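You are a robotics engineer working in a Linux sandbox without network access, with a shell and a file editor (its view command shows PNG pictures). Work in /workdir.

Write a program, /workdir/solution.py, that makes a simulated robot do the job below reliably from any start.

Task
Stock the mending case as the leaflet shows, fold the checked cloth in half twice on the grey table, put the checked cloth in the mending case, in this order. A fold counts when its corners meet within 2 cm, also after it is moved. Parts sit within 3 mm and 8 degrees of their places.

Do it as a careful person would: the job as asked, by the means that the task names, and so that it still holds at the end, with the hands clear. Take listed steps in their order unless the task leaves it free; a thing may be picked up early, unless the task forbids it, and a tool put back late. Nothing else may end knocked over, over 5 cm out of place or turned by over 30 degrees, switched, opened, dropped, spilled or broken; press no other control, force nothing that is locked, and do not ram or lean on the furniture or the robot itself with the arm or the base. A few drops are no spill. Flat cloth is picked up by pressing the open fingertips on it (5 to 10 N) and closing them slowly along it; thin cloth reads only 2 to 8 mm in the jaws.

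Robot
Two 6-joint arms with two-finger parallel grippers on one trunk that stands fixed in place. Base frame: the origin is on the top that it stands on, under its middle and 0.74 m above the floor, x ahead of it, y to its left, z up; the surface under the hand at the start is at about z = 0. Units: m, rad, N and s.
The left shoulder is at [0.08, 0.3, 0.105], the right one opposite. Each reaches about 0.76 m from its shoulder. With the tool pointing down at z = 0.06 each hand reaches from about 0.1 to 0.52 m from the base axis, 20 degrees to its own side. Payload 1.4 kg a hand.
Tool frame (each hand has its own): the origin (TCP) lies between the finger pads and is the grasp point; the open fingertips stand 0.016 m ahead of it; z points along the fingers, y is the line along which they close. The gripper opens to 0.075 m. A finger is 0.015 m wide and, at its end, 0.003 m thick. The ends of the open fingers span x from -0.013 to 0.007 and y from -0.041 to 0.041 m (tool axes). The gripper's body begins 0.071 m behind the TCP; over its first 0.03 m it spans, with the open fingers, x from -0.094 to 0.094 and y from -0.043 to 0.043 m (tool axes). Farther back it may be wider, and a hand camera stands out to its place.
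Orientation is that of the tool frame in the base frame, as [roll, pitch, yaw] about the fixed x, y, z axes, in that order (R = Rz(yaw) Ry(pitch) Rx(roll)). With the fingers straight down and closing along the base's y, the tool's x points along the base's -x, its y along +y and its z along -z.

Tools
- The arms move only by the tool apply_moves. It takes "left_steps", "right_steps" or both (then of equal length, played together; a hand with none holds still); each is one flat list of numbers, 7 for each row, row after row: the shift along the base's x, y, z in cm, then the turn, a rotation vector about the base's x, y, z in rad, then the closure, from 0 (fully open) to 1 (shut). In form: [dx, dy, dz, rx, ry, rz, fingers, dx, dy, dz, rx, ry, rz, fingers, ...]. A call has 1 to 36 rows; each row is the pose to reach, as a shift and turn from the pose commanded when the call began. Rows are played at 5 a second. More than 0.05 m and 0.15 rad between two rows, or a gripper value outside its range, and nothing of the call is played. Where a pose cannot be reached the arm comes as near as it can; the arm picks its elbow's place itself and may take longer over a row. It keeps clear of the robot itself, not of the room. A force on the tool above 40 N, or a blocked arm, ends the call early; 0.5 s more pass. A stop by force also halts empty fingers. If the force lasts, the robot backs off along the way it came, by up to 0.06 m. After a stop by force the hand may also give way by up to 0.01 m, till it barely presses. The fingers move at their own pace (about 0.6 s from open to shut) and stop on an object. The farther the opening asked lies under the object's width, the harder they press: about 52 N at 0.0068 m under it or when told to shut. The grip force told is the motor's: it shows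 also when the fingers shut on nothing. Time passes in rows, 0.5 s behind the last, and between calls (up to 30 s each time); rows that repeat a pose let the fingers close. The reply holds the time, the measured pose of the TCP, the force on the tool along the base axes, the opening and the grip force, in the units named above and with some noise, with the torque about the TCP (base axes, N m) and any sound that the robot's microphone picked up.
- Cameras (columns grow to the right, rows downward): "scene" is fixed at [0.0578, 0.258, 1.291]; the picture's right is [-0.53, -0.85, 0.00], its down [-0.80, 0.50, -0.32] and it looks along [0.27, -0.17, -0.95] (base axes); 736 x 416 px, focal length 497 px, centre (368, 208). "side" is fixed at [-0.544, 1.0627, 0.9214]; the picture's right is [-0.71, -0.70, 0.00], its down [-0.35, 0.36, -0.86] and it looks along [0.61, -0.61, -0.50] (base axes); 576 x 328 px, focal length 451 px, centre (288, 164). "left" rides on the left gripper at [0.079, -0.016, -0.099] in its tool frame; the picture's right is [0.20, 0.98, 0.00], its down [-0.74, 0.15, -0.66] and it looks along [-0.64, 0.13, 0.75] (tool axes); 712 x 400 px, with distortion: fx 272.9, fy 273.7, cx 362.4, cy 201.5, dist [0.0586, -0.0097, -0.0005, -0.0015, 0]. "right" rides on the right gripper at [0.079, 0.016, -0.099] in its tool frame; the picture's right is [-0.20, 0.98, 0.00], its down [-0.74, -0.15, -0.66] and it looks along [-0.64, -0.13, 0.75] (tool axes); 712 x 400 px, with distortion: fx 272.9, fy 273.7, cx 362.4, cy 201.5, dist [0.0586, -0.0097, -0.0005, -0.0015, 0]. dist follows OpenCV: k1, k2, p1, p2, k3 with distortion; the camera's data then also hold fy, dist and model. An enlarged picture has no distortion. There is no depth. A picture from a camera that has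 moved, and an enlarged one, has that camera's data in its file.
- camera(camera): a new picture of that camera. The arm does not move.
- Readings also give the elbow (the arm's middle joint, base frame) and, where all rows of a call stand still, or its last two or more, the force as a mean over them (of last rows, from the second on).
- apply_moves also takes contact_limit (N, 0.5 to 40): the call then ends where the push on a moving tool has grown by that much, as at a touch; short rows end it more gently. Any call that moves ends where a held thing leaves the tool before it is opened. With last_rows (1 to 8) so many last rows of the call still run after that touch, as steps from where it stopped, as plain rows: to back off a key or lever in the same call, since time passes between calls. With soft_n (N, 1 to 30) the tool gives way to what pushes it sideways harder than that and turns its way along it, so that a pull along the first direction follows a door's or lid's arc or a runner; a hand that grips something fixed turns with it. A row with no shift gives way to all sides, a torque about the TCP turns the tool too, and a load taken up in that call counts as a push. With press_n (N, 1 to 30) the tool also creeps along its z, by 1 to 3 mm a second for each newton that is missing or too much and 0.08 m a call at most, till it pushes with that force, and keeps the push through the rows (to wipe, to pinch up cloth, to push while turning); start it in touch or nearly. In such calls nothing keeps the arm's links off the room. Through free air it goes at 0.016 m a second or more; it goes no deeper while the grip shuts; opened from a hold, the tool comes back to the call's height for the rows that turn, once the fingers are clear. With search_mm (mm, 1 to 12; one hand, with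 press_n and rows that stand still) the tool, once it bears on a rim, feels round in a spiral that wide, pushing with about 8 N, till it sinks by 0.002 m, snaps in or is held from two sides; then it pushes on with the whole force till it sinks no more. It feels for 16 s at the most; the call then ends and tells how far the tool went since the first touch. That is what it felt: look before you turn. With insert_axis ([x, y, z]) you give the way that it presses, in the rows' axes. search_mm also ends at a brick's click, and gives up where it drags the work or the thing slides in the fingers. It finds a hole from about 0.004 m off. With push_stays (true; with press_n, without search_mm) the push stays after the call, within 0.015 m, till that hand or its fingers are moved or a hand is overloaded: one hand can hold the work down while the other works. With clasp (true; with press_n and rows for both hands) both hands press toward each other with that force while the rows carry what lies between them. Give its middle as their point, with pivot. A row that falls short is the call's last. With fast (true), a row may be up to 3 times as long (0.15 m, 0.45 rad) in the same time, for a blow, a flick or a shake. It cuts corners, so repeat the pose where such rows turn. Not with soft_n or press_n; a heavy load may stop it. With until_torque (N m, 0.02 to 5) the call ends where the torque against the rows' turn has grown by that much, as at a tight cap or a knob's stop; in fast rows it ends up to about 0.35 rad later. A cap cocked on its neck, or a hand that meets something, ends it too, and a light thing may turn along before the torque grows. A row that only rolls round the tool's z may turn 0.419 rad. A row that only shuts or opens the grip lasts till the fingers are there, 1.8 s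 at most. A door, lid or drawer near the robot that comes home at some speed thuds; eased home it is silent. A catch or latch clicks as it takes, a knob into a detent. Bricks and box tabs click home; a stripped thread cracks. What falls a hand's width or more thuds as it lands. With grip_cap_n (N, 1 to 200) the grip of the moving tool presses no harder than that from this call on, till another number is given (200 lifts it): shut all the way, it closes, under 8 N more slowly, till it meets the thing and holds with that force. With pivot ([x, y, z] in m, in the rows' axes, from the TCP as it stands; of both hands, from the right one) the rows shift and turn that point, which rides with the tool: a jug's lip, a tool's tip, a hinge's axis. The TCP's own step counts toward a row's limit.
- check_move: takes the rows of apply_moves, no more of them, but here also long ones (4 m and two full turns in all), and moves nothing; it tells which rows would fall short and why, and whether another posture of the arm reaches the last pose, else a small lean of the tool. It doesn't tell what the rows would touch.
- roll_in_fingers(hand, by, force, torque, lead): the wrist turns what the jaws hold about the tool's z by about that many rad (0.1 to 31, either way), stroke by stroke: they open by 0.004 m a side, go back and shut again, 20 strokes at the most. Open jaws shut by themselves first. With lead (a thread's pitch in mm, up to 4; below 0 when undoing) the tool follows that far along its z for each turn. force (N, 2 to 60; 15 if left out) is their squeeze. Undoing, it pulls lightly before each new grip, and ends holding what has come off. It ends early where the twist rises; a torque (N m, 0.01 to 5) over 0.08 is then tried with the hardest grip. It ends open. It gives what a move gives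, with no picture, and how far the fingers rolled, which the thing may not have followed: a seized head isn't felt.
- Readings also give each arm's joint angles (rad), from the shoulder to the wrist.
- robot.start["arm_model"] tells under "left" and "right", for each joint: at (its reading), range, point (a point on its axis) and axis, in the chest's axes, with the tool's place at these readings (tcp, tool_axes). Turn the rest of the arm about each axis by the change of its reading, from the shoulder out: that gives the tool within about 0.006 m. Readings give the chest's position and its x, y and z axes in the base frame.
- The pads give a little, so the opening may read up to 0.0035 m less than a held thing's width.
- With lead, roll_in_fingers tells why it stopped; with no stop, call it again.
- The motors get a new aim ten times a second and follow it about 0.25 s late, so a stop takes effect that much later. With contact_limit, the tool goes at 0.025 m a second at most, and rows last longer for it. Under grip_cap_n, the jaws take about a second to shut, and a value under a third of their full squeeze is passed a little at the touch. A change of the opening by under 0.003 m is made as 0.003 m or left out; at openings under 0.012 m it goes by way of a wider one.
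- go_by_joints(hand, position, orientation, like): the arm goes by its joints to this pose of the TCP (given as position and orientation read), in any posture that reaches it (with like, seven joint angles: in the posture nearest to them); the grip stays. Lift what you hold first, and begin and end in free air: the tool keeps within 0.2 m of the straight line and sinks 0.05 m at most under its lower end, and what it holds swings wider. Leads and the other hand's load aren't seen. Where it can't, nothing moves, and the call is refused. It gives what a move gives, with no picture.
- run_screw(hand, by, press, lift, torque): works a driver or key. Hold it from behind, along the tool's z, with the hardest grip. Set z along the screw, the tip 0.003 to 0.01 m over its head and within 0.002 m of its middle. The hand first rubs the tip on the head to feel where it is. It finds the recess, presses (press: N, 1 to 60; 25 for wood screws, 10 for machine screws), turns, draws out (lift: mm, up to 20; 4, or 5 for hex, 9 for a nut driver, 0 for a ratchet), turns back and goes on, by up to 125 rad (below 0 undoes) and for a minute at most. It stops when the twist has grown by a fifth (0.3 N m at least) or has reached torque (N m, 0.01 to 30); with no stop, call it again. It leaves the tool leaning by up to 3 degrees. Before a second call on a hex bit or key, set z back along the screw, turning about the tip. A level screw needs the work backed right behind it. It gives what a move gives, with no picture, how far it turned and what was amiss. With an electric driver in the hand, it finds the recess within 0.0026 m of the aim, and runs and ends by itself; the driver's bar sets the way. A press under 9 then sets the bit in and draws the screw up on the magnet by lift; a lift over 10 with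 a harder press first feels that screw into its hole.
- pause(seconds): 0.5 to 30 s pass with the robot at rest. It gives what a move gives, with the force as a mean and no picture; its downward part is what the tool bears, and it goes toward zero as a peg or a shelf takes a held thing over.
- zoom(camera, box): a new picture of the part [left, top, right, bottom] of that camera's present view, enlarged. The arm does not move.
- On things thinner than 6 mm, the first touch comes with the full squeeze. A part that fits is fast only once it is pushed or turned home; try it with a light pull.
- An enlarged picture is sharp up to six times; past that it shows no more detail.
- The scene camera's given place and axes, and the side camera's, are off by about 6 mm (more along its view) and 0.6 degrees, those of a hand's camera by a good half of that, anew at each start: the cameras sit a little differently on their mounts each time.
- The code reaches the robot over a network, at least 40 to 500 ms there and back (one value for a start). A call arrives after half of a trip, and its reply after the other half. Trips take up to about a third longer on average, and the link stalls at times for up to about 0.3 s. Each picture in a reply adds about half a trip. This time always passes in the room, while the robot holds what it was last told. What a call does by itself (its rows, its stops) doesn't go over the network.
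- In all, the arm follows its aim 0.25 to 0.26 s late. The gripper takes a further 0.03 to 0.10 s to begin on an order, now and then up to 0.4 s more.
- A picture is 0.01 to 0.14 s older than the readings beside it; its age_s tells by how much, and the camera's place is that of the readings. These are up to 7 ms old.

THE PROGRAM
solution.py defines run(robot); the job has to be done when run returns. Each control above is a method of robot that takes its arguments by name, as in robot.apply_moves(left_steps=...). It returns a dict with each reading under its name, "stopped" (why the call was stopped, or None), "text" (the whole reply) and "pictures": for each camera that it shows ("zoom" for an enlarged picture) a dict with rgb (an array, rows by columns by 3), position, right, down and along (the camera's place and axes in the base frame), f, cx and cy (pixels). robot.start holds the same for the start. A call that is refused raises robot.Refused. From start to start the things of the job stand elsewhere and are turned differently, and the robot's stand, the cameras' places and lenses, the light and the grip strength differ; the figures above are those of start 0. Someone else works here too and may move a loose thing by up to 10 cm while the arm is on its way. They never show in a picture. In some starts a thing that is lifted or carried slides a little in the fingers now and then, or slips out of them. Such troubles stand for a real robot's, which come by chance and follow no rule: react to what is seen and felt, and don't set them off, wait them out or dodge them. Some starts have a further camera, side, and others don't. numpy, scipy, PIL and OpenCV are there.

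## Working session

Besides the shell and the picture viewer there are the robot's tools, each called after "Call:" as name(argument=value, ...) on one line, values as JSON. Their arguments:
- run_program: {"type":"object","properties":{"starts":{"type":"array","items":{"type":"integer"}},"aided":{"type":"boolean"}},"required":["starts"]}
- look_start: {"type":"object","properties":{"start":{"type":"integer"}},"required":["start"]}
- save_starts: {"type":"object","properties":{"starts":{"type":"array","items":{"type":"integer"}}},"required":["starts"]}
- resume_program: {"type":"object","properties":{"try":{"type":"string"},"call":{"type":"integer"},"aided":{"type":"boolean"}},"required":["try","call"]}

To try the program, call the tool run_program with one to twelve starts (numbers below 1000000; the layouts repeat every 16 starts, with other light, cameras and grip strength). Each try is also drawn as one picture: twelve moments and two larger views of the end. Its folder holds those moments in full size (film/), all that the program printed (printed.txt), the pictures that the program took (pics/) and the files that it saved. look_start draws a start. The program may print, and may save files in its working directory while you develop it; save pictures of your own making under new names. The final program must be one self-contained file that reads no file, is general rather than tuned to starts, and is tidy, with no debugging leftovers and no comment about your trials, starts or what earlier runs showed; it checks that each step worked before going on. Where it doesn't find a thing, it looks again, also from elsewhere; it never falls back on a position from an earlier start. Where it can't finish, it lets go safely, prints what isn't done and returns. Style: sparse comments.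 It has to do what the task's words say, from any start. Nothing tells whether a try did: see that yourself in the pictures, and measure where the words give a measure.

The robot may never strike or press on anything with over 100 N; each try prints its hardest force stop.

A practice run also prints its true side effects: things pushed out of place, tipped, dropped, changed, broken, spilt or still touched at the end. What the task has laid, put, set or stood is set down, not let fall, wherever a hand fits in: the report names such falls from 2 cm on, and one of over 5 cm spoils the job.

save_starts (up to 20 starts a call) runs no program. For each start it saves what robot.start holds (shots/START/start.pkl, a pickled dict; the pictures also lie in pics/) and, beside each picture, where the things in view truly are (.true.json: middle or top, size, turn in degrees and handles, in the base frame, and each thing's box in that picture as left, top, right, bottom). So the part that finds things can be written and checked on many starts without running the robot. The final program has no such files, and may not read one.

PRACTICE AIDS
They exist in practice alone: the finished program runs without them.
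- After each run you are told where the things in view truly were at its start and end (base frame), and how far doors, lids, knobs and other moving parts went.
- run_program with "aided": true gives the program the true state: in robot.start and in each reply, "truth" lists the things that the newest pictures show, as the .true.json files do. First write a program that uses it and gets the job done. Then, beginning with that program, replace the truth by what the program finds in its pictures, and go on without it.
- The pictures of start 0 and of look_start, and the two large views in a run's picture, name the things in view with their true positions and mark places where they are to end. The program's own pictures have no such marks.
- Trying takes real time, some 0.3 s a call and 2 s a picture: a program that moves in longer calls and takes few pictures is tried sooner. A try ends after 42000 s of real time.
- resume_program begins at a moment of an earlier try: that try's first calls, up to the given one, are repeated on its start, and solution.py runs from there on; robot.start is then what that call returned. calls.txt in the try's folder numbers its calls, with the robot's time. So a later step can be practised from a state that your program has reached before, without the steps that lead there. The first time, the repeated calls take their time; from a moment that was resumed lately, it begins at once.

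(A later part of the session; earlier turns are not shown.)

```bash
cd /workdir && cat src/3_room.py; grep -c "NO CASE FIT" runs/136_*/log.txt runs/142_*/log.txt | sed 's#runs/##; s#/log.txt##' | tr '\n' ' '; wc -l src/[0-9]*.py
```

```text
# --------------------------------------------------------------- obstacles

def box_distance(points, low, high):
    beyond = np.maximum(np.subtract(low, points), points - high)
    return norm(np.maximum(beyond, 0)) + np.minimum(beyond.max(-1), 0)


def rod_distance(points, foot, axis, radius, length):
    along = (points - foot) @ axis
    aside = np.sqrt(np.maximum(((points - foot) ** 2).sum(-1) - along ** 2, 0)) - radius
    beyond = np.maximum(-along, along - length)
    return (np.hypot(np.maximum(aside, 0), np.maximum(beyond, 0))
            + np.minimum(np.maximum(aside, beyond), 0))


def body_distance(points):
    """Distance to the robot's fixed parts."""
    near = [rod_distance(points, np.array([-.015, 0, 0]), Z, .05, .1),
            rod_distance(points, np.array([-.015, 0, .05]), unit(Z - .15 * X), .04, .9)]
    near += [box_distance(points - flat(place(root)), [-.036, -.1, 0], [.036, .1, .075]) for root in ROOTS.values()]
    return np.min(near, 0)


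def self_clearance(side, joints, balls):
    """Room between a hand and the robot's body, its own shoulder and its upper arm."""
    frames = links(ROOTS[side], joints)
    shoulder = ROOTS[side] @ pose(0 * Z, rot(np.outer(joints[:, 0], Z)))
    points = [apply(frame, balls[:, :3]) for frame in
              (frames[3], inverse(shoulder) @ frames[3], inverse(frames[0]) @ frames[3])]
    near = [body_distance(points[0]),
            box_distance(points[1], [-.04, -.03, -.03], [.06, .03, .027]),
            box_distance(points[2], [-.044, -.026, -.03], [.044, .026, .264])]
    return (np.min(near, 0) - balls[:, 3]).min(-1)


def case_distance(points):
    """Distance to the case, for points in its frame."""
    mirrored = np.stack([points[..., 0], abs(points[..., 1]), points[..., 2]], -1)
    boxes = [([CASE_FRONT, -1, 0], [TRAY_FRONT, CASE_SIDE, BOARD]),
             ([TRAY_FRONT, -1, 0], [CASE_BACK, CASE_SIDE, TRAY_FLOOR]),
             ([TRAY_FRONT, -1, 0], [TRAY_FRONT + WALL, CASE_SIDE, WALL_TOP]),
             ([CASE_BACK - WALL, -1, 0], [CASE_BACK, CASE_SIDE, WALL_TOP]),
             ([TRAY_FRONT, CASE_SIDE - WALL, 0], [CASE_BACK, CASE_SIDE, WALL_TOP])]
    radii = {'needle tube': .0115, 'thimble': .007, **dict.fromkeys(THREADS, .003)}
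    return np.min([box_distance(mirrored, *box) for box in boxes]
                  + [rod_distance(points, flat(np.array(SEATS[name][:3])), Z, radius, SEATS[name][2])
                     for name, radius in radii.items()], 0)


TABLE_HALF = np.array([.4, .6, 0])
LEAFLET = np.array([[0, .21, 0], [0, -.21, 0], [.098, -.21, .285], [.098, .21, .285]])


def best_fitting(merit, *stages):
    """Grid search for x, y and yaw, each stage round the best of the one before."""
    best = np.zeros(3)
    for axes in stages:
        states = best + grid(*axes)
        merits = np.concatenate([merit(planar(some)) for some in np.array_split(states, 20)])
        best = states[merits.argmax()]
    return planar(best), merits.max()


def find_table(view):
    points, tangents = border(rectangle(-TABLE_HALF[0], TABLE_HALF[0], TABLE_HALF[1], 0), 50)

    def merit(frames):
        agreement, shown = alignment(view, apply(frames, points), tangents)
        return (agreement * shown).mean(1)
    return best_fitting(merit, (np.arange(.15, .4, .005), span(.26, .005), [0]),
                        (span(.006, .002), span(.006, .002), span(.015, .005)))


def find_leaflet(view):
    points, tangents = border(LEAFLET, 14)
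    inward = unit(np.cross(np.cross(tangents, LEAFLET.mean(0) - points), tangents))
    light = np.log(view.soft.mean(2) + 10)
    drawings = grid([.3], np.linspace(-.17, .17, 9), np.linspace(.04, .2, 5))
    drawings[:, 0] = drawings[:, 2] * LEAFLET[2, 0] / LEAFLET[2, 2]

    def merit(frames):
        inner, outer = (view.project(apply(frames, points + k * inward)) for k in (.004, -.008))
        step = np.clip((lookup(light, inner) - lookup(light, outer)) / .2, -1, 1)
        drawn = lookup(view.colour('wood') * view.free, view.project(apply(frames, drawings))).mean(1)
        return (step * view.shows(outer)).mean(1) + np.minimum(drawn, .25)
    return best_fitting(merit, (np.arange(.4, .7, .007), span(.6, .012), span(.3, .04)),
                        (span(.008, .002), span(.012, .002), span(.04, .01)))


class Room:
    """What stands where, as far as it has been seen."""

    def __init__(self):
        self.table = self.leaflet = self.case = None
        self.parts = []

    def on_table(self, points, margin=0.):
        return (abs(apply(inverse(self.table), points)) < TABLE_HALF - margin)[..., :2].all(-1)

    def grounded(self, points):
        """The points let down onto the table or the case."""
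        x, y, _ = np.moveaxis(apply(inverse(self.case), points), -1, 0)
        inside = (CASE_FRONT < x) & (x < CASE_BACK) & (abs(y) < CASE_SIDE)
        return flat(points) + np.multiply.outer(inside * np.where(x < TRAY_FRONT, BOARD, TRAY_FLOOR), Z)

    def far_distance(self, points):
        """Distance to the leaflet and to the walls that may stand behind and beside the table."""
        local = apply(inverse(self.table), points)
        walls = np.minimum(TABLE_HALF[0] - local[..., 0], TABLE_HALF[1] + .04 - abs(local[..., 1]))
        if self.leaflet is None:
            return walls
        local = apply(inverse(self.leaflet), points)
        slope = unit(LEAFLET[2] - LEAFLET[1])
        local[..., 0] = local[..., 0] * slope[2] - local[..., 2] * slope[0]
        return np.minimum(walls, box_distance(local, [0, -.21, -1], [.15, .21, .29]))

    def distance(self, points, without=None):
        near = self.far_distance(points)
        low = points[..., 2] < .12
        things = [part.distance(points[low]) for part in self.parts if part is not without]
        if self.case is not None:
            things.append(case_distance(apply(inverse(self.case), points[low])))
        near[low] = np.min([near[low]] + things, 0)
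        return near

    def in_sight(self, part, eyes):
        """From which places nothing stands before the part."""
        rays = part.middle + unit(eyes - part.middle)[:, None] * np.arange(.02, .16, .01)[:, None]
        return np.minimum(self.distance(rays, part), body_distance(rays)).min(1) > .008

    def free_spots(self, step):
        spots = self.grounded(apply(self.table, grid(span(TABLE_HALF[0], step), span(TABLE_HALF[1], step), [0])))
        above = spots + .004 * Z
        near = [self.far_distance(above), body_distance(above), case_distance(apply(inverse(self.case), above))]
        return spots[np.min(near, 0) > .002]
136_start16:0 136_start17:0 136_start18:0 136_start19:0 136_start20:0 136_start21:0 136_start22:0 136_start23:0 136_start24:0 136_start25:0 136_start26:0 136_start27:0 142_start32:0 142_start33:0 142_start34:0 142_start35:0 142_start36:0 142_start37:0 142_start38:0 142_start39:0 142_start40:0 142_start41:0 142_start42:0 142_start43:0    199 src/1_geometry.py
   295 src/2_vision.py
   137 src/3_room.py
   248 src/4_parts.py
   467 src/5_robot.py
   415 src/6_stock.py
   618 src/7_cloth.py
    22 src/8_run.py
  2401 total
```

```bash
cd /workdir && sed -n '/^CASE_FRONT/,$p' src/2_vision.py; cat src/dev_hooks.py | head -120
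```

```text
CASE_FRONT, CASE_BACK, CASE_SIDE, TRAY_FRONT, WALL = -.023, .297, .117, .063, .006
TRAY_MIDDLE = np.array([.18, 0, TRAY_FLOOR])
THREADS = ('pink', 'orange', 'teal', 'brown', 'grey')
DISC_RGB = np.array([[165, 82, 110], [180, 95, 48], [52, 118, 112], [84, 56, 46], [88, 90, 90]])
WOOD_RGB = np.array([130, 93, 57])
# x, y, height of the mouth, height of the part's foot when home
SEATS = {name: (0, .09 - .045 * i, .034, BOARD) for i, name in enumerate(THREADS)}
SEATS.update({'pin pot': (.041, -.016, BOARD, .005), 'tape measure': (.041, -.084, BOARD, .005),
              'needle tube': (.042, .042, .023, .005), 'thimble': (.042, .09, .023, BOARD)})


def case_marks():
    """Edges on the case: points, tangents, colour steps, the side that hides them, importance."""
    marks = []

    def add(outline, step=0 * X, hidden_from=0 * X, main=False):
        marks.append(np.hstack([*outline, np.tile([*step, *hidden_from, main], (len(outline[0]), 1))]))

    for name, rgb in zip(THREADS, DISC_RGB):
        add(ring([0, SEATS[name][1], .0112], .01697, 48), WOOD_RGB - rgb, main=True)
        add(ring([0, SEATS[name][1], .034], .00185, 8))
    for name, radius, count in (('pin pot', .01435, 30), ('tape measure', .01835, 36),
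                                ('needle tube', .0113, 20), ('needle tube', .0082, 20),
                                ('thimble', .0046, 12)):
        add(ring(SEATS[name][:3], radius, count))
    board, tray = rectangle(CASE_FRONT, .05, CASE_SIDE, BOARD), rectangle(TRAY_FRONT, CASE_BACK, CASE_SIDE, WALL_TOP)
    for corners, i, count in ((board, 3, 36), (board, 0, 12), (board, 2, 12), (tray, 0, 30), (tray, 1, 24), (tray, 2, 30)):
        points, tangents = stretch(corners[i], corners[i - 3], count)
        outward = np.cross(tangents[0], Z)
        add((points, tangents), [-1, 0, 1], outward, True)
        add((flat(points), tangents), [-1, 0, 1], -outward, True)
    add(stretch(tray[3], tray[0], 30), -np.ones(3))
    add(stretch(tray[3] + WALL * X, tray[0] + WALL * X, 30), np.ones(3))
    return np.vstack(marks)


CASE_MARKS = case_marks()


def case_likeness(view, frames):
    """How well the picture's colours agree with a case at each of the frames."""
    def share(colour, points):
        pixels = view.project(apply(frames, points))
        return np.where(view.shows(pixels), lookup(view.colour(colour), pixels), .25).mean(1)

    discs = [share(name + ' disc', ring([0, SEATS[name][1], BOARD], .012, 6)[0]) for name in THREADS]
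    inside = np.vstack([border(rectangle(-.019, .28, .112, BOARD), 7)[0],
                        grid([.021, .06], np.linspace(-.1, .1, 5), [BOARD])])
    wood = share('wood', inside) - share('wood', border(rectangle(-.04, .33, .15, BOARD), 5)[0])
    return np.average([*discs, wood], 0, [1, 1, 1, 1, .4, 2])


def find_case(view):
    """The case's rough frame anywhere on the table, or None."""
    spots = grid(np.arange(-.1, .75, .008), np.arange(-.85, .85, .008), [BOARD])
    pixels = view.project(spots)
    states = []
    for name in ('teal', 'pink'):
        strength = lookup(view.colour(name + ' disc'), pixels) * view.shows(pixels)
        for spot, yaw in product(spots[np.argsort(-strength)[:40]], span(PI, .07)):
            states.append(flat(spot - rot(yaw * Z) @ Y * SEATS[name][1]) + yaw * Z)
    best = states[case_likeness(view, planar(np.array(states))).argmax()]
    frames = planar(best + grid(span(.012, .002), span(.012, .002), span(.08, .02)))
    merit = case_likeness(view, frames)
    dev('case likeness', merit.max())  #D
    return frames[merit.argmax()] if merit.max() > .45 else None


def spot_case(view, case):
    """The case's rough frame in a view whose own frame may be some degrees off."""
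    def frames(changes):
        return pose(view.eye + changes[..., :3], rot(changes[..., 3:])) @ pose(-view.eye) @ case

    random = np.random.default_rng(0)
    changes = random.normal(0, np.repeat([.015, .06], 3), (6000, 6))
    for _ in range(7):
        best = changes[np.argsort(-case_likeness(view, frames(changes)))[:40]]
        changes = random.multivariate_normal(best.mean(0), 1.5 * np.cov(best.T), 1200)
    return frames(best.mean(0))


def fit_case(view, case, doubt=.004, blockers=()):
    """The camera's frame in the case's frame, fitted to the case's edges; None if they don't fit."""
    local = inverse(case) @ view.frame
    given, guess = view.frame, local.copy()
    marks = CASE_MARKS[((place(local) - CASE_MARKS[:, :3]) * CASE_MARKS[:, 9:12]).sum(1) <= 0]
    for part in blockers:
        marks = marks[~part.hides(apply(case, marks[:, :3]), view.eye)]
    reaches = [r for r in (.012, .008, .005, .003) if r <= 2 * doubt] + [.002, .0012, .0008]
    for reach in reaches:
        used = marks[marks[:, 12] > 0] if reach > .002 else marks
        view.frame = local
        shown = view.shows(view.project(used[:, :3])).sum()
        found, pixels, across = view.edges(used[:, :3], used[:, 3:6], reach, used[:, 6:9])
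        noise = max(.4, reach * np.median(view.scale(used[:, :3])) / 4)
        view.frame = given
        if found.sum() < 40:
            return None

        def misses(change):
            frame = nudged(local, change)
            miss = ((view.project(used[found, :3], frame) - pixels) * across).sum(1)
            return np.r_[miss / noise, (place(frame) - place(guess)) / doubt]
        fit = least_squares(misses, np.zeros(6), loss='cauchy', x_scale=.003, max_nfev=15)
        local = nudged(local, fit.x)
    good = (abs(fit.fun[:-3]) * noise < .8).sum()
    dev('case fit', good, shown, level=2)  #D
    return local if good > max(60, .62 * shown) else None


import pickle, time, sys, traceback
np.set_printoptions(precision=4, suppress=True, linewidth=250)
D = dict(n=0, clock=0, truth=[], log=None, views=None, nv=0, all={})
def dev(*a, level=1):
    if D['log'] is None: D['log'] = open('log.txt', 'w')
    def f(x):
        if isinstance(x, (np.ndarray, float, np.floating)): return np.round(np.asarray(x, float), 1 if np.nanmax(np.abs(x), initial=0) > 3.2 else 4)
        return x
    if level <= 2: print(f"{D['n']} {D['clock']:.0f}s", ' ' * (level - 1) * 3, *map(f, a), file=D['log'], flush=True)
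def keep(view, camera):
    if D['views'] is None: D['views'] = open('views.pkl', 'wb')
    rig = camera.rig; arm = getattr(rig, camera.name) if camera.name != 'scene' else None
    who = [f.name for f in traceback.extract_stack()[-7:-2] if f.name not in ('look', 'take')]
    view.number = D['nv']; D['nv'] += 1
    pickle.dump(dict(n=D['n'], camera=camera.name, focal=view.focal, centre=view.centre, frame=view.frame, cast=view.cast, screens=view.screens, truth=D['truth'], who=who,
                     case=rig.room.case, table=rig.room.table, leaflet=rig.room.leaflet, tool=arm and arm.tool, mount=arm and arm.mount, gap=arm and arm.gap, read=arm and arm.read_joints(),
                     held=arm and arm.held and (arm.held.name, arm.held.foot, arm.held.axis), parts=[(p.name, p.foot, p.axis, p.known) for p in rig.room.parts]), D['views']); D['views'].flush()
    dev('view', view.number, camera.name, who[-1], level=2)
def note_call(rig, control, arguments, reply):
    D['n'] += 1; D['clock'] = reply.get('clock', D['clock'])
    if control in ('zoom', 'camera'): D['truth'] = reply.get('truth', []); rig.room.case is not None and true_corners(rig)
    if control == 'apply_moves':
        extra = [l for l in reply['text'].split('\n') if not l.startswith(('left_', 'right_', 'clock', 'chest', 'truth')) and 'joints allow' not in l]
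        opts = {k: v for k, v in arguments.items() if 'steps' not in k}
        for h in ('left', 'right'):
            if h + '_steps' in arguments:
                dev('move', h[0], len(arguments[h + '_steps']) // 7, opts or '', place(getattr(rig, h).tool) * 1000, 'F', reply[h + '_contact_force'], 'gap', reply[h + '_finger_gap'], reply[h + '_finger_force'], *extra, level=1 if extra and not opts else 2)
def save_state(obj, rig, tag):
    robot, rig.robot = rig.robot, None
    def plain(o, memo={}):
        return o
    class P(pickle.Pickler):
        def persistent_id(self, o):
            return o.__name__ if isinstance(o, type) and globals().get(o.__name__) is o and o.__module__ == Rig.__module__ else None
    with open(f'state_{tag}.pkl', 'wb') as f: P(f).dump(obj)
    rig.robot = robot; dev('STATE', tag)
def load_state(data):
    import io
    class U(pickle.Unpickler):
        def persistent_load(self, name): return globals()[name]
    return U(io.BytesIO(data)).load()
def resume(robot):
    robot.start = {**robot.start, **robot.pause(seconds=.5)} if 'left_position' not in robot.start else robot.start
    st = min(map(load_state, globals().get('STATES') or [STATE]), key=lambda s: sum(norm(np.array(getattr(s, 'rig', s).reading[k]) - robot.start[k]) for k in ('left_position', 'right_position')) + .01 * abs(getattr(s, 'rig', s).reading['clock'] - robot.start['clock'])); rig = getattr(st, 'rig', st); rig.robot = robot; rig.call('pause', seconds=.5)
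    for a in rig.arms:
        a.opening = a.gap if a.read('finger_force') < 3 else 0
        if norm(place(a.aim) - place(a.read_pose)) > .012: a.retake_aim()
    return st, rig
def dev_cloth(tag):
    for c in D['truth']:
        if c['name'] == 'checked cloth':
            C = np.array(c['own_corners']) * 1000; d = np.sort(norm(C[:, None] - C)[np.triu_indices(4, 1)]); d = d[d < 120]
            show = lambda v: ','.join(str(int(round(x))) for x in v)
            if len(d) == 2:
                text = ' '.join(f'{i}{j}:{show(C[j, :2] - C[i, :2])} z{show(C[[i, j], 2])}' for i in range(4) for j in range(i + 1, 4) if norm(C[i] - C[j]) < 120)
            elif len(d) == 6: text = f'@{show(C[:, :2].mean(0))} ' + ' '.join(f'{i}:{show(C[i] - C[0])}' for i in (3, 2, 1))
            else: text = ' '.join(map(show, C))
            dev('cloth', tag, '|', text, '| max', int(d.max(initial=0)), c['top_z'], c['lies_open'])
def true_corners(rig):
    for c in D['truth']:
        if c['name'] == 'mending case' and 'top' in c: D['tcase'] = np.array([c['top'][0] - .18, c['top'][1], 0])
    for c in D['truth']:
        if c['name'] == 'checked cloth' and 'tcase' in D: return apply(rig.room.case, np.array(c['own_corners']) - D['tcase'])
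def dev_corner(arm, corner):
    C = true_corners(arm.rig)
    if corner is None: dev('corner', arm.side, None)
    elif C is not None:
        e = (C - corner) * 1000; dev('corner', arm.side[0], traceback.extract_stack()[-3].name, *[f'{i}:{x[0]:.0f},{x[1]:.0f},{x[2]:.0f}' for i, x in enumerate(e) if norm(x) < 45])
def dev_held(arms):
    C = true_corners(arms[0].rig)
    if C is not None: dev('held', *[f'{a.side[0]}{i}:{x[0]:.0f},{x[1]:.0f},{x[2]:.0f}' for a in arms for i, x in enumerate(apply(inverse(a.tool), C) * 1000) if norm(x) < 70], 'gaps', *[a.gap * 1000 for a in arms])
def dev_now(rig, tag):
    if T.get('now'): rig.call('camera', camera='scene'); C = true_corners(rig); dev('now', tag, *[f'{x[0]:.0f},{x[1]:.0f},{x[2]:.0f}' for x in C * 1000], '|', *[f'{x[0]:.0f},{x[1]:.0f},{x[2]:.0f}' for a in rig.arms for x in [tip(a.tool) * 1000]])
def dev_room(arm, tools):
    if not T.get('room'): return
    j = backward(arm.root, np.array(tools)); hand = np.vstack([finger_balls(arm.gap), HAND_BALLS * arm.mirror]); sets = (*LINK_BALLS, hand)
    pts = np.concatenate([apply(f, b[:, :3]) for f, b in zip(links(arm.root, j), sets)], 1)
    d = arm.room.distance(pts) - np.vstack(sets)[:, 3]; own = self_clearance(arm.side, j, hand).min(); m = np.minimum(j - LOWER, UPPER - j).min()
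    if d.min() < .012 or own < .012 or m < .02: dev('TIGHT', arm.side[0], [f.name for f in traceback.extract_stack()[-6:-2]], round(d.min() * 1000), pts.reshape(-1, 3)[d.argmin()].round(2), 'own', round(own * 1000), 'range', round(m, 2))
def virtual_parts(rig):
    rig.room.parts = [Part(n, apply(rig.room.case, [*SEATS[n][:2], SEATS[n][3]])) for n in ORDER]
def dev_look(arms):
    if T.get('look'): [arm.look() for arm in arms]
def dev_drop(st):
    arm = st.arm; name = arm.held.name
    if name not in T.get('drop', {}): return
    share = T['drop'].pop(name); x, y, top, bottom = SEATS[name]
    def follow(tools, *a, **k):
        del arm.follow; arm.follow(tools[:max(1, int(share * len(tools)))])
    arm.follow = follow
    try: arm.go_to_any(shifted(st.standing_poses(st.seat(name))[0], (top - bottom + .016) * Z))
    except Trouble: arm.__dict__.pop('follow', 0)
    if T.get('tilt'):
        for lean in (.7, .5, .3):
            t = shifted(arm.goal @ pose(0 * Z, rot(-lean * Y)), .005 * Z)
            if arm.clearance([t], held=arm.held)[0] > .003: arm.glide(t); break
    arm.follow([arm.goal] * 4, [arm.held.shape.width + .02] * 4); arm.opening = 0
    dev('DROP', arm.held.moved(arm.tool)); arm.opening = arm.gap; raise Trouble('dropped')
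Arm.halted = False
def dev_step(fold):
    fold.rig.look(fold.corners[fold.rig.right] + grid([-.06, .19], [-.05, .2], [0])); [arm.look() for arm in fold.arms]
def dev_top(rig, outline, corner, score, margins):
    C = true_corners(rig); f = lambda v: ','.join('%d' % round(x * 1000) for x in v)
    if C is None: return dev('G s%.2f' % score, 'm', f(margins))
    R = (C - C[1:3].mean(0)) @ outline[:3, :3]
    dev('G', f'0:{f(R[0])} 3:{f(R[3])}', 'M%.0f' % (norm(C[:, None] - C).max() * 1000), 's%.2f' % score, 'e' + f(((corner - C[0]) @ outline[:3, :3])[:2]), 'm' + f(margins))
```

```bash
cd /workdir && cp -r src old/src_v11 && grep -n "class Trouble" -B3 -A8 src/*.py | head -40; sed -n 1,30p src/1_geometry.py; grep -n "def moved" -A4 src/4_parts.py; grep -n "def planar" -A4 src/1_geometry.py; cat build.py bx.py; cat mock.py | head -60
```

```text
src/1_geometry.py-12-X, Y, Z = np.eye(3)
src/1_geometry.py-13-
src/1_geometry.py-14-
src/1_geometry.py:15:class Trouble(Exception):
src/1_geometry.py-16-    """A step did not work."""
src/1_geometry.py-17-
src/1_geometry.py-18-
src/1_geometry.py-19-class Stopped(Trouble):
src/1_geometry.py-20-    """The robot broke off a move."""
src/1_geometry.py-21-
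src/1_geometry.py-22-
src/1_geometry.py-23-# ---------------------------------------------------------------- geometry
"""Stock the mending case, fold the checked cloth twice and lay it in the case."""
from contextlib import suppress
from functools import cached_property, partial
from itertools import product

import cv2
import numpy as np
from scipy.optimize import least_squares, linear_sum_assignment
from scipy.spatial.transform import Rotation, Slerp

PI = np.pi
X, Y, Z = np.eye(3)


class Trouble(Exception):
    """A step did not work."""


class Stopped(Trouble):
    """The robot broke off a move."""


# ---------------------------------------------------------------- geometry

def norm(v):
    return np.linalg.norm(v, axis=-1)


def unit(v):
    return v / np.maximum(norm(v), 1e-9)[..., None]
112:    def moved(self, frame):
113-        return Part(self.name, apply(frame, self.foot), frame[:3, :3] @ self.axis, self.merit)
114-
115-    def distance(self, points):
116-        return rod_distance(points, self.foot, self.axis, self.shape.radius, self.shape.height)
"""build.py final | build.py [main.py [state.pkl]]"""
import glob,sys,re,base64,zlib
src=''.join(open(f).read() for f in sorted(glob.glob('/workdir/src/[0-9]*.py')))
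if sys.argv[1:]==['final']:
    src=''.join(l for l in src.splitlines(True) if not l.rstrip().endswith('#D'))
else:
    src+=open('/workdir/src/dev_hooks.py').read()
    for f in sys.argv[1:]:
        if f.endswith('.pkl'): src+=f"\nimport base64,zlib\nSTATE=zlib.decompress(base64.b64decode({base64.b64encode(zlib.compress(open(f,'rb').read()))!r}))\n"
        else: src+='\n'+open(f).read()
compile(src,'solution.py','exec')
open('/workdir/solution.py','w').write(src); print(src.count('\n'),'lines')
"""bx.py main.py... : build with start ids and saved calibrations"""
import sys,glob,pickle,subprocess,base64,zlib
ids={}
for f in glob.glob('shots/*/start.pkl'):
    p=pickle.load(open(f,'rb'))['pictures']['scene']; ids[round(p['f']+1000*p['position'][0]+777*p['position'][2],2)]=int(f.split('/')[1])
rigs={int(f.split('/')[1][:-4]):base64.b64encode(zlib.compress(open(f,'rb').read())) for f in glob.glob('rigs/*.pkl')}
open('x/_ids.py','w').write(f'''import base64,zlib
IDS={ids!r}
RIGS={rigs!r}
def start_id(robot):
    p=robot.start['pictures']['scene']; return IDS.get(round(p['f']+1000*p['position'][0]+777*p['position'][2],2))
def ready(robot):
    n=start_id(robot)
    if n in RIGS:
        rig=load_state(zlib.decompress(base64.b64decode(RIGS[n]))); rig.robot=robot; rig.reading=robot.start
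        for a in rig.arms: a.take_reading(); a.aim=a.read_pose; a.opening=OPEN; a.retake_aim()
    else:
        rig=Rig(robot); learn_room(rig); save_state(rig,rig,'rig')
    return n,rig
''')
subprocess.run(['python3','build.py','x/_ids.py']+sys.argv[1:])
"""mock.py starts...: dry-run the built solution.py's cloth main with ideal kinematics and vision"""
import sys,pickle,os,types,numpy as np
src=open('/workdir/solution.py').read()
for n in map(int,sys.argv[1:]):
    M=types.ModuleType('sol'); sys.modules['sol']=M; G=M.__dict__; exec(compile(src,'solution.py','exec'),G)
    start=pickle.load(open(f'/workdir/shots/{n}/start.pkl','rb')); os.makedirs('/tmp/mock',exist_ok=True); os.chdir('/tmp/mock')
    R=G['Rotation']; pose=G['pose']
    class Robot:
        class Refused(Exception): pass
        def __init__(s):
            s.start=start; s.r={k:v for k,v in start.items() if k!='pictures'}; s.r['text']=''; s.r['stopped']=None
        def apply_moves(s,**k):
            for h in ('left','right'):
                if h+'_steps' in k:
                    rows=np.array(k[h+'_steps']).reshape(-1,7); d=np.diff(np.vstack([np.zeros(7),rows]),axis=0)
                    assert len(rows)<=36 and np.isfinite(rows).all()
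                    if np.linalg.norm(d[:,:3],axis=1).max()>5 or np.linalg.norm(d[:,3:6],axis=1).max()>.15: raise s.Refused('row too long')
                    l=rows[-1]; s.r[h+'_position']=np.array(s.r[h+'_position'])+l[:3]/100
                    s.r[h+'_orientation']=(R.from_rotvec(l[3:6])*R.from_euler('xyz',s.r[h+'_orientation'])).as_euler('xyz'); s.r[h+'_finger_gap']=max(.075*(1-l[6]),.003)
            s.r['clock']+=len(rows)/5+.8; return dict(s.r)
        def check_move(s,**k): return dict(text='')
        def pause(s,**k): return dict(s.r)
        def camera(s,**k): return dict(s.r)
        def go_by_joints(s,**k): return dict(s.r)
    G['Arm'].look=lambda s,p=None:None; G['Rig'].look=lambda s,p=None:None
    G['find_corner']=lambda v,g,*a,**k:g; G['dev_now']=lambda *a:None; G['save_state']=lambda *a:None; G['true_corners']=lambda r:None
    def tc(r):
        fr=sys._getframe(1)
        if fr.f_code.co_name not in('trial','loc'): return None
        while 'f' not in fr.f_locals: fr=fr.f_back
        return fr.f_locals['f'].sheet.frame[:3,3]+[-.083,-.083,0]+np.random.rand(4,3)*.01
    G['true_corners']=tc
    def fs(views,room,d):
        f=sys._getframe(1).f_locals['self']
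        return f.sheet or G['Sheet'](pose(G['apply'](room.case,[.1,.36,0]),G['rot'](.2*G['Z'])),[.34,.34],.93)
    G['find_sheet']=fs; G['fit_checks']=lambda v,c,s,r:(1,c[:3,3],c[:3,:2].T); G['margin']=lambda *a:np.random.rand()*.025; G['cloth_evidence']=lambda v,p:-np.ones(len(p))
    for f in ('left_behind',): G[f]=lambda *a:False
    G['run'](Robot()); print('==',n); os.system("grep -v '^[0-9]* [0-9]*s    ' log.txt | grep -E 'TIGHT|CRASH|slide|END|TROUBLE' | cut -c1-210")
```

```bash
cd /workdir && tail -22 runs/158_start0/log.txt | tr -s ' ' | cut -c1-420; echo; tail -12 runs/149_start6/log.txt | tr -s ' ' | cut -c1-420
```

```text
250 459s move l 22 [406.8 542.9 159.6] F [1.6, 0.9, 0.4] gap 0.0298 0.0
252 464s move r 15 [ 435.1 -110.9 167.8] F [5.1, 3.1, 1.9] gap 0.03 0.0
253 464s view 54 scene survey
253 464s cloth sheet [289. 141.] -1.39 [174. 346.] 0.90 | 03:-13,-9 z1,1 12:-7,6 z1,3 | max 15 0.018 0.52
254 467s move l 4 [407.5 544.3 160.8] F [1.2, 0.3, -0.4] gap 0.0 39.7
256 472s move l 16 [409.1 163.3 68.6] F [-2.9, 1.8, -1.6] gap 0.0 40.6
257 474s move r 4 [ 434.3 -112.7 166.7] F [2.4, 2.2, 0.1] gap 0.0 40.0
259 480s move r 17 [170.4 121.4 67.8] F [-0.6, -4.2, -0.5] gap 0.0 40.3
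261 482s move l 5 [407.7 162.7 33.3] F [-0.2, 0.1, 0.4] gap 0.0 40.0
261 482s move r 5 [171.1 121.6 33. ] F [2.0, 4.4, 1.2] gap 0.0 40.2
262 485s move l 8 [405.9 140.3 15.9] F [-4.3, 2.6, 2.7] gap 0.0 40.7
262 485s move r 8 [167. 130. 17.4] F [-1.7, -7.1, 1.4] gap 0.0 40.1
263 486s move l 6 [406.2 137.7 38.2] F [0.9, -1.1, 0.0] gap 0.0 40.3 right hand out of reach, approached as far as the arm can: row 3 (row 3: the arm would meet the other arm; short by 0.004 m and 0.0 rad)
263 486s move r 6 [168.2 134.3 41.6] F [0.0, 0.3, 0.2] gap 0.0 40.4 right hand out of reach, approached as far as the arm can: row 3 (row 3: the arm would meet the other arm; short by 0.004 m and 0.0 rad)
263 486s TROUBLE the right arm fell short [('persist', 2371), ('fold_twice', 2284), ('fold', 2271), ('arrange', 2263), ('slide', 2253), ('carry', 1270), ('play', 1261)]
263 486s REFUSED go_by_joints it found no way there; nothing moved
263 486s REFUSED go_by_joints it found no way there; nothing moved
264 490s move l 4 [405.8 137.7 38.1] F [-0.5, -1.2, -0.5] gap 0.03 0.0
266 493s move l 7 [406.5 136.3 91.2] F [0.1, 0.9, -1.3] gap 0.03 0.1
267 495s move r 4 [167.4 134.2 41.8] F [-0.6, -3.1, -0.9] gap 0.03 0.2
268 497s move r 7 [167.7 133.5 51.6] F [2.3, 4.1, 0.5] gap 0.03 0.0 right hand out of reach, approached as far as the arm can: row 3 (row 3: the arm would meet the other arm; short by 0.007 m and 0.017 rad)
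268 497s CRASH Stopped('the right arm fell short') [('run', 2568), ('persist', 2375), ('recover', 2366), ('withdraw', 1087), ('glide', 1081), ('follow', 1078), ('play', 1261)]

247 370s view 57 right trial
248 372s move r 6 [393.8 64.1 17. ] F [3.0, 3.6, 9.3] gap 0.0515 0.0
250 372s view 58 right trial
251 374s move r 6 [386.5 67. 17.1] F [2.0, 4.6, 9.4] gap 0.068 0.1
253 374s view 59 right trial
254 375s move r 11 [386.3 67.1 17.1] F [3.0, 3.5, 7.9] gap 0.068 0.0 right hand out of reach, approached as far as the arm can: row 2 (row 2: the arm would meet the other arm; short by 0.009 m and 0.017 rad)
254 375s H the right arm fell short
255 376s REFUSED go_by_joints it found no way there; nothing moved
256 377s move r 4 [386.3 67.1 17.1] F [2.4, 3.0, 8.0] gap 0.068 0.0
257 377s check right hand would fall short: row 1 (row 1: the arm would meet the other arm; short by 0.049 m and 0.0 rad; no clear posture reaches the last pose from here; it does with the tool turned by [0.244, -0.
258 378s move r 7 [386.4 67. 17.1] F [1.7, 1.6, 7.3] gap 0.068 0.1 right hand out of reach, approached as far as the arm can: row 1 (row 1: the arm would meet the other arm; short by 0.008 m and 0.017 rad)
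258 378s CRASH Stopped('the right arm fell short') [('run', 2608), ('recover', 2424), ('withdraw', 1087), ('glide', 1081), ('follow', 1078), ('play', 1261)]
```

```bash
cd /workdir && cat > e.py <<'E'
from ed import *
sub('1_geometry.py','''    """The robot broke off a move."""

''','''    """The robot broke off a move."""


# A pose or a search that has no solution shows as a ValueError or an IndexError.
SETBACKS = Trouble, ValueError, IndexError

''')
f='7_cloth.py'
sub(f,"T = dict(side=.003, first=.042, fan=(.78,))  #D\n","T = {}  #D\n")
sub(f,"-T.get('step', .0022) / max","-.0022 / max")
sub(f,"np.add(self.INSETS, [-T['side'], T['side']])","np.add(self.INSETS, [-.003, .003])")
sub(f,"right: T['first']}","right: .042}")
between(f,"        self.arms, self.corners[left], self.insets[left]","\n\nTOW_PATH",'''        self.arms, self.corners[left], self.insets[left], self.splays[left] = [left], self.corners[right], 0, .1
        self.onward = rot(PI / 4 * Z) @ self.onward
        left.travel(self.tool(left, -.07, .05))
        self.stroke(-.058, 1, .072)
''')
sub(f,'''        self.tray = self.room.case @ pose(TRAY_MIDDLE, rot(PI / 2 * Z))
        self.beside = max(self.tray[1, 3] + .15, .55 * self.tray[1, 3] + .08) * Y
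''','''        self.beside = max(self.tray[1, 3] + .15, .55 * self.tray[1, 3] + .08) * Y

    @property
    def tray(self):
        return self.room.case @ pose(TRAY_MIDDLE, rot(PI / 2 * Z))
''')
sub(f,'''        if self.peak is None:
            self.arrange(''','''        if self.peak is None:
            follow_case(self.rig)
            self.arrange(''')
between(f,"        if holding:\n            with suppress(Trouble):","    def persist",'''        if holding:
            with suppress(*SETBACKS):
                self.rig.carry({arm: [shifted(arm.goal, min(.02 - tip(arm.goal)[2], 0) * Z)] for arm in holding})
        for arm in self.rig.arms:
            if arm in holding or tip(arm.tool)[2] < .04:
                with suppress(*SETBACKS):
                    arm.set_opening(max(arm.gap, .03))
                    arm.withdraw()

''')
sub(f,'''        for self.failures in range(4):
            try:
                return step()
            except Trouble as trouble:''','''        for self.failures in range(5):
            try:
                return step()
            except SETBACKS as trouble:''')
f='6_stock.py'
sub(f,'''        dev('NO CASE FIT')  #D
        return last
''','''        raise Trouble('the case is not where it was')
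''')
sub(f,'''                    self.recover()
                if not''','''                    self.recover()
                    follow_case(self.rig)
                if not''')
sub(f,'''            except Trouble as trouble:
                reason = trouble
                dev('TROUBLE', name, reason)  #D
        with suppress(Trouble):''','''            except SETBACKS as trouble:
                reason = trouble
                dev('TROUBLE', name, repr(reason), [(x.name, x.lineno) for x in traceback.extract_tb(trouble.__traceback__)][1:4])  #D
        with suppress(*SETBACKS):''')
sub('8_run.py','except Trouble as trouble','except SETBACKS as trouble')
open('src/5_robot.py','a').write('''

def follow_case(rig):
    """Look whether the case has been moved; if so, what it holds has moved with it."""
    room = rig.room
    area = apply(room.case, grid(np.linspace(-.03, .3, 8), span(.14, .035), [0]))
    with suppress(Trouble):
        for arm in rig.arms:
            arm.stand_aside(area)
    view = rig.look(area + .8 * (area - area.mean(0)))
    camera = fit_case(view, room.case, .002, room.parts)
    if camera is None:
        shift, _ = best_fitting(lambda frames: case_likeness(view, room.case @ frames),
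                                (span(.112, .007), span(.112, .007), span(.5, .05)), (span(.008, .002), span(.008, .002), span(.05, .01)))
        view.frame = room.case @ inverse(room.case @ shift) @ view.frame
        camera = fit_case(view, room.case, .006, room.parts)
    if camera is not None:
        seen = rig.scene.frame @ inverse(camera)
        motion = pose(flat(place(seen)), rot(heading(seen[:3, 0]) * Z)) @ inverse(room.case)
        dev('NOTE case moved', norm(apply(motion, area) - area).max() * 1000)  #D
        if norm(apply(motion, area) - area).max() > .006:
            for part in room.parts:
                if room.grounded(part.foot)[2] > 0:
                    part.foot = apply(motion, part.foot)
            room.case = motion @ room.case
    else: dev('NOTE case not fitted')  #D
''')
E
python3 e.py; grep -n "def between" -A6 ed.py; sed -n '/def stroke_open/,/^class Folder/p' src/7_cloth.py | tail -22; sed -n 1,40p devlib.py
```

```text
3:def between(f,a,b,new):
4-    """replace from a up to (not including) b; b=None: to the end"""
5-    p='/workdir/src/'+f; s=open(p).read(); assert s.count(a)==1,(f,a,s.count(a)); i=s.index(a); j=len(s) if b is None else s.index(b,i+1); open(p,'w').write(s[:i]+new+s[j:])
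        self.insets = {left: .022, right: .042}
        self.stroke(onward - .02, 1, .066)
        dev_step(self)  #D
        self.leave()
        self.see_corners([right], -1)
        right.stand_aside(self.corners[right] + grid(span(.12, .04), span(.12, .04), [0]))
        self.arms, self.corners[left], self.insets[left], self.splays[left] = [left], self.corners[right], 0, .1
        self.onward = rot(PI / 4 * Z) @ self.onward
        left.travel(self.tool(left, -.07, .05))
        self.stroke(-.058, 1, .072)


TOW_PATH = [(.11, -.015, 0), (0, 0, 0), (-.055, .018, 0), (-.102, -.008, 0), (-.106, -.055, 0), (-.086, -.095, 0)]


def astride(corner, lean, inward, height, gap):
    """The pose over a corner with the inner fingertip at this place and the outer one a little lower."""
    turn = rot(-.003 / max(gap + .003, .024) * Y)
    return corner @ at_tip([inward, 0, height] - gap / 2 * turn @ X, turn @ hand_down(-PI / 2, lean))


class Folder:
import glob,pickle,json,sys,time
from mont import mont
def dev(*a,level=1,**k):
    if level<=VERB: print(*[np.round(x,4) if isinstance(x,(np.ndarray,float,np.floating)) else x for x in a])
VERB=1
for f in sorted(glob.glob('/workdir/src/[0-9]*.py')): exec(compile(open(f).read(),f,'exec'))
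np.set_printoptions(precision=4,suppress=True,linewidth=200)
def picframe(p): return pose(p['position'],Rotation.from_matrix(np.array([p['right'],p['down'],p['along']]).T).as_matrix())
def shot(i,name='scene'):
    p=pickle.load(open(f'/workdir/shots/{i}/start.pkl','rb'))['pictures'][name]; rgb=p['rgb']
    if 'dist' in p:
        K=np.array([[p['f'],0,p['cx']-.5],[0,p['fy'],p['cy']-.5],[0,0,1]]); K2=K.copy(); K2[1,1]=p['f']; rgb=cv2.undistort(rgb,K,p['dist'],None,K2)
    return View(rgb,p['f'],(p['cx'],p['cy']),picframe(p),tint(grey_of(rgb))-TABLE_TINT)
def truth(i):
    T={}
    for j in range(i%16,36,16):
      for f in glob.glob(f'/workdir/shots/{j}/pics/*.true.json'):
        for t in json.load(open(f))['things']: T[(t['name'],tuple(t.get('centre',t.get('top'))))]=t
    return list(T.values())
def bgr(v): return np.ascontiguousarray(v.rgb[...,::-1].astype(np.uint8))
def dots(im,uv,col=(0,255,0),r=0):
    for u,v in uv.reshape(-1,2):
        if 0<=u<im.shape[1]-1 and 0<=v<im.shape[0]-1: cv2.circle(im,(int(round(u)),int(round(v))),r,col,-1)
    return im
def truecase(i):
    tr=[t for t in truth(i) if t['name']=='mending case' and 'top' in t][0]['top']; return pose([tr[0]-.18,tr[1],0])
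def trueparts(i):
    T=[t for t in json.load(open(f'/workdir/v/parts.json'))[str(i%16)].items()]
    return {k:np.array(v+[0.]) for k,v in T}
def fingers_in_camera(gap,mount=CAMERA):
    return [apply(inverse(mount),[[x,s*(gap/2+t),z] for x,z in FINGER for t in (0,finger_thickness(z))]) for s in (1,-1)]
def picview(f,cast=None,gap=.075):
    p=json.load(open(f[:-4]+'.json')); rgb=cv2.imread(f)[...,::-1]
    if 'dist' in p:
        K=np.array([[p['f'],0,p['cx']-.5],[0,p['fy'],p['cy']-.5],[0,0,1]]); K2=K.copy(); K2[1,1]=p['f']; rgb=cv2.undistort(rgb,K,np.array(p['dist']),None,K2)
    return View(rgb,p['f'],(p['cx'],p['cy']),picframe(p),tint(grey_of(rgb))-TABLE_TINT if cast is None else cast,fingers_in_camera(gap) if gap is not None else ())

def runviews(run):
    """views of a run: list of dicts with .view loaded lazily"""
    d=glob.glob(f'/workdir/runs/{run}')[0]; out=[]
```

```bash
cd /workdir && cat > x/mix.py <<'E'

def run(robot):
  try:
    n,rig=ready(robot); T.update(VAR.get(n,{})); dev('VAR',VAR.get(n)); r=np.random.default_rng(n+1)
    if 'drops' in T or 'case' in T:
        st=Stocker(rig)
        T['drop']={name:r.uniform(.2,1.1) for name in T.get('drops',())}; T['tilt']=n%4!=0
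        if 'case' in T:
            old=st.insert; todo=dict(T['case'])
            def insert():
                m=todo.pop(st.arm.held.name,None)
                if m is not None:
                    room=rig.room; motion=room.case@planar(np.array(m))@inverse(room.case)
                    for p in room.parts:
                        if room.grounded(p.foot)[2]>0: p.foot=apply(motion,p.foot)
                    dev('FAKE',place(room.case)); room.case=motion@room.case
                old()
            st.insert=insert
            globals()['save_state']=lambda *a:None
        dev('END',st.stock_all(),place(rig.room.case))
        follow_case(rig)
        return
    T.update(now=1,room=1); virtual_parts(rig); f=Folder(rig)
    [setattr(SecondFold,k,v) for k,v in T.items() if k.isupper()]; [setattr(FirstFold,k[2:],v) for k,v in T.items() if k[:2]=='f_']
    f.persist(f.fold_twice); f.persist(f.stow)
  except Exception as e: dev('CRASH',repr(e),[(x.name,x.lineno) for x in traceback.extract_tb(e.__traceback__)])
E
cat > x/var.py <<'E'
VAR={0:dict(drops=('pin pot','needle tube','pink')),2:dict(drops=('tape measure','thimble','orange')),9:dict(drops=('thimble','teal','brown')),13:dict(drops=('pin pot','needle tube','grey')),
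 29:dict(case={'thimble':(.03,.05,.2),'brown':(-.02,-.06,-.1)})}
VAR.update({n:dict(HALF=.1615) for n in (6,45,77,93,157,173,189)})
E
python3 bx.py x/var.py x/mix.py && sed -i 's/^    for f in (.left_behind.,).*/    G["follow_case"]=lambda r:None/' mock.py && timeout 300 python3 -u mock.py 6 | grep -v TIGHT
```

```text
2588 lines
== 6
16 27s  slide [0.3   0.168 0.   ] -0.2 left right [0.33 0.34 0.29 0.29] [0.33 0.1  0.25 0.06] expect sheet [307. 173.] 0.02 [340. 340.] 0.93
68 151s  slide [0.285 0.133 0.   ] -1.5708 left right [0.35 0.3  0.4  0.1 ] [0.35 0.06 0.16 0.1 ] expect sheet [288. 134.] -1.50 [166. 333.] 1.00
127 292s  slide [0.415  0.1332 0.    ] -1.5708 left [0.32 0.21 0.5  0.17] expect sheet [445. 131.] -1.51 [166. 166.] 1.00
136 310s  slide [0.415  0.1332 0.    ] -0.0604 left [0.4  0.13 0.37 0.14] expect sheet [423. 132.] -1.53 [166. 166.] 1.00
```

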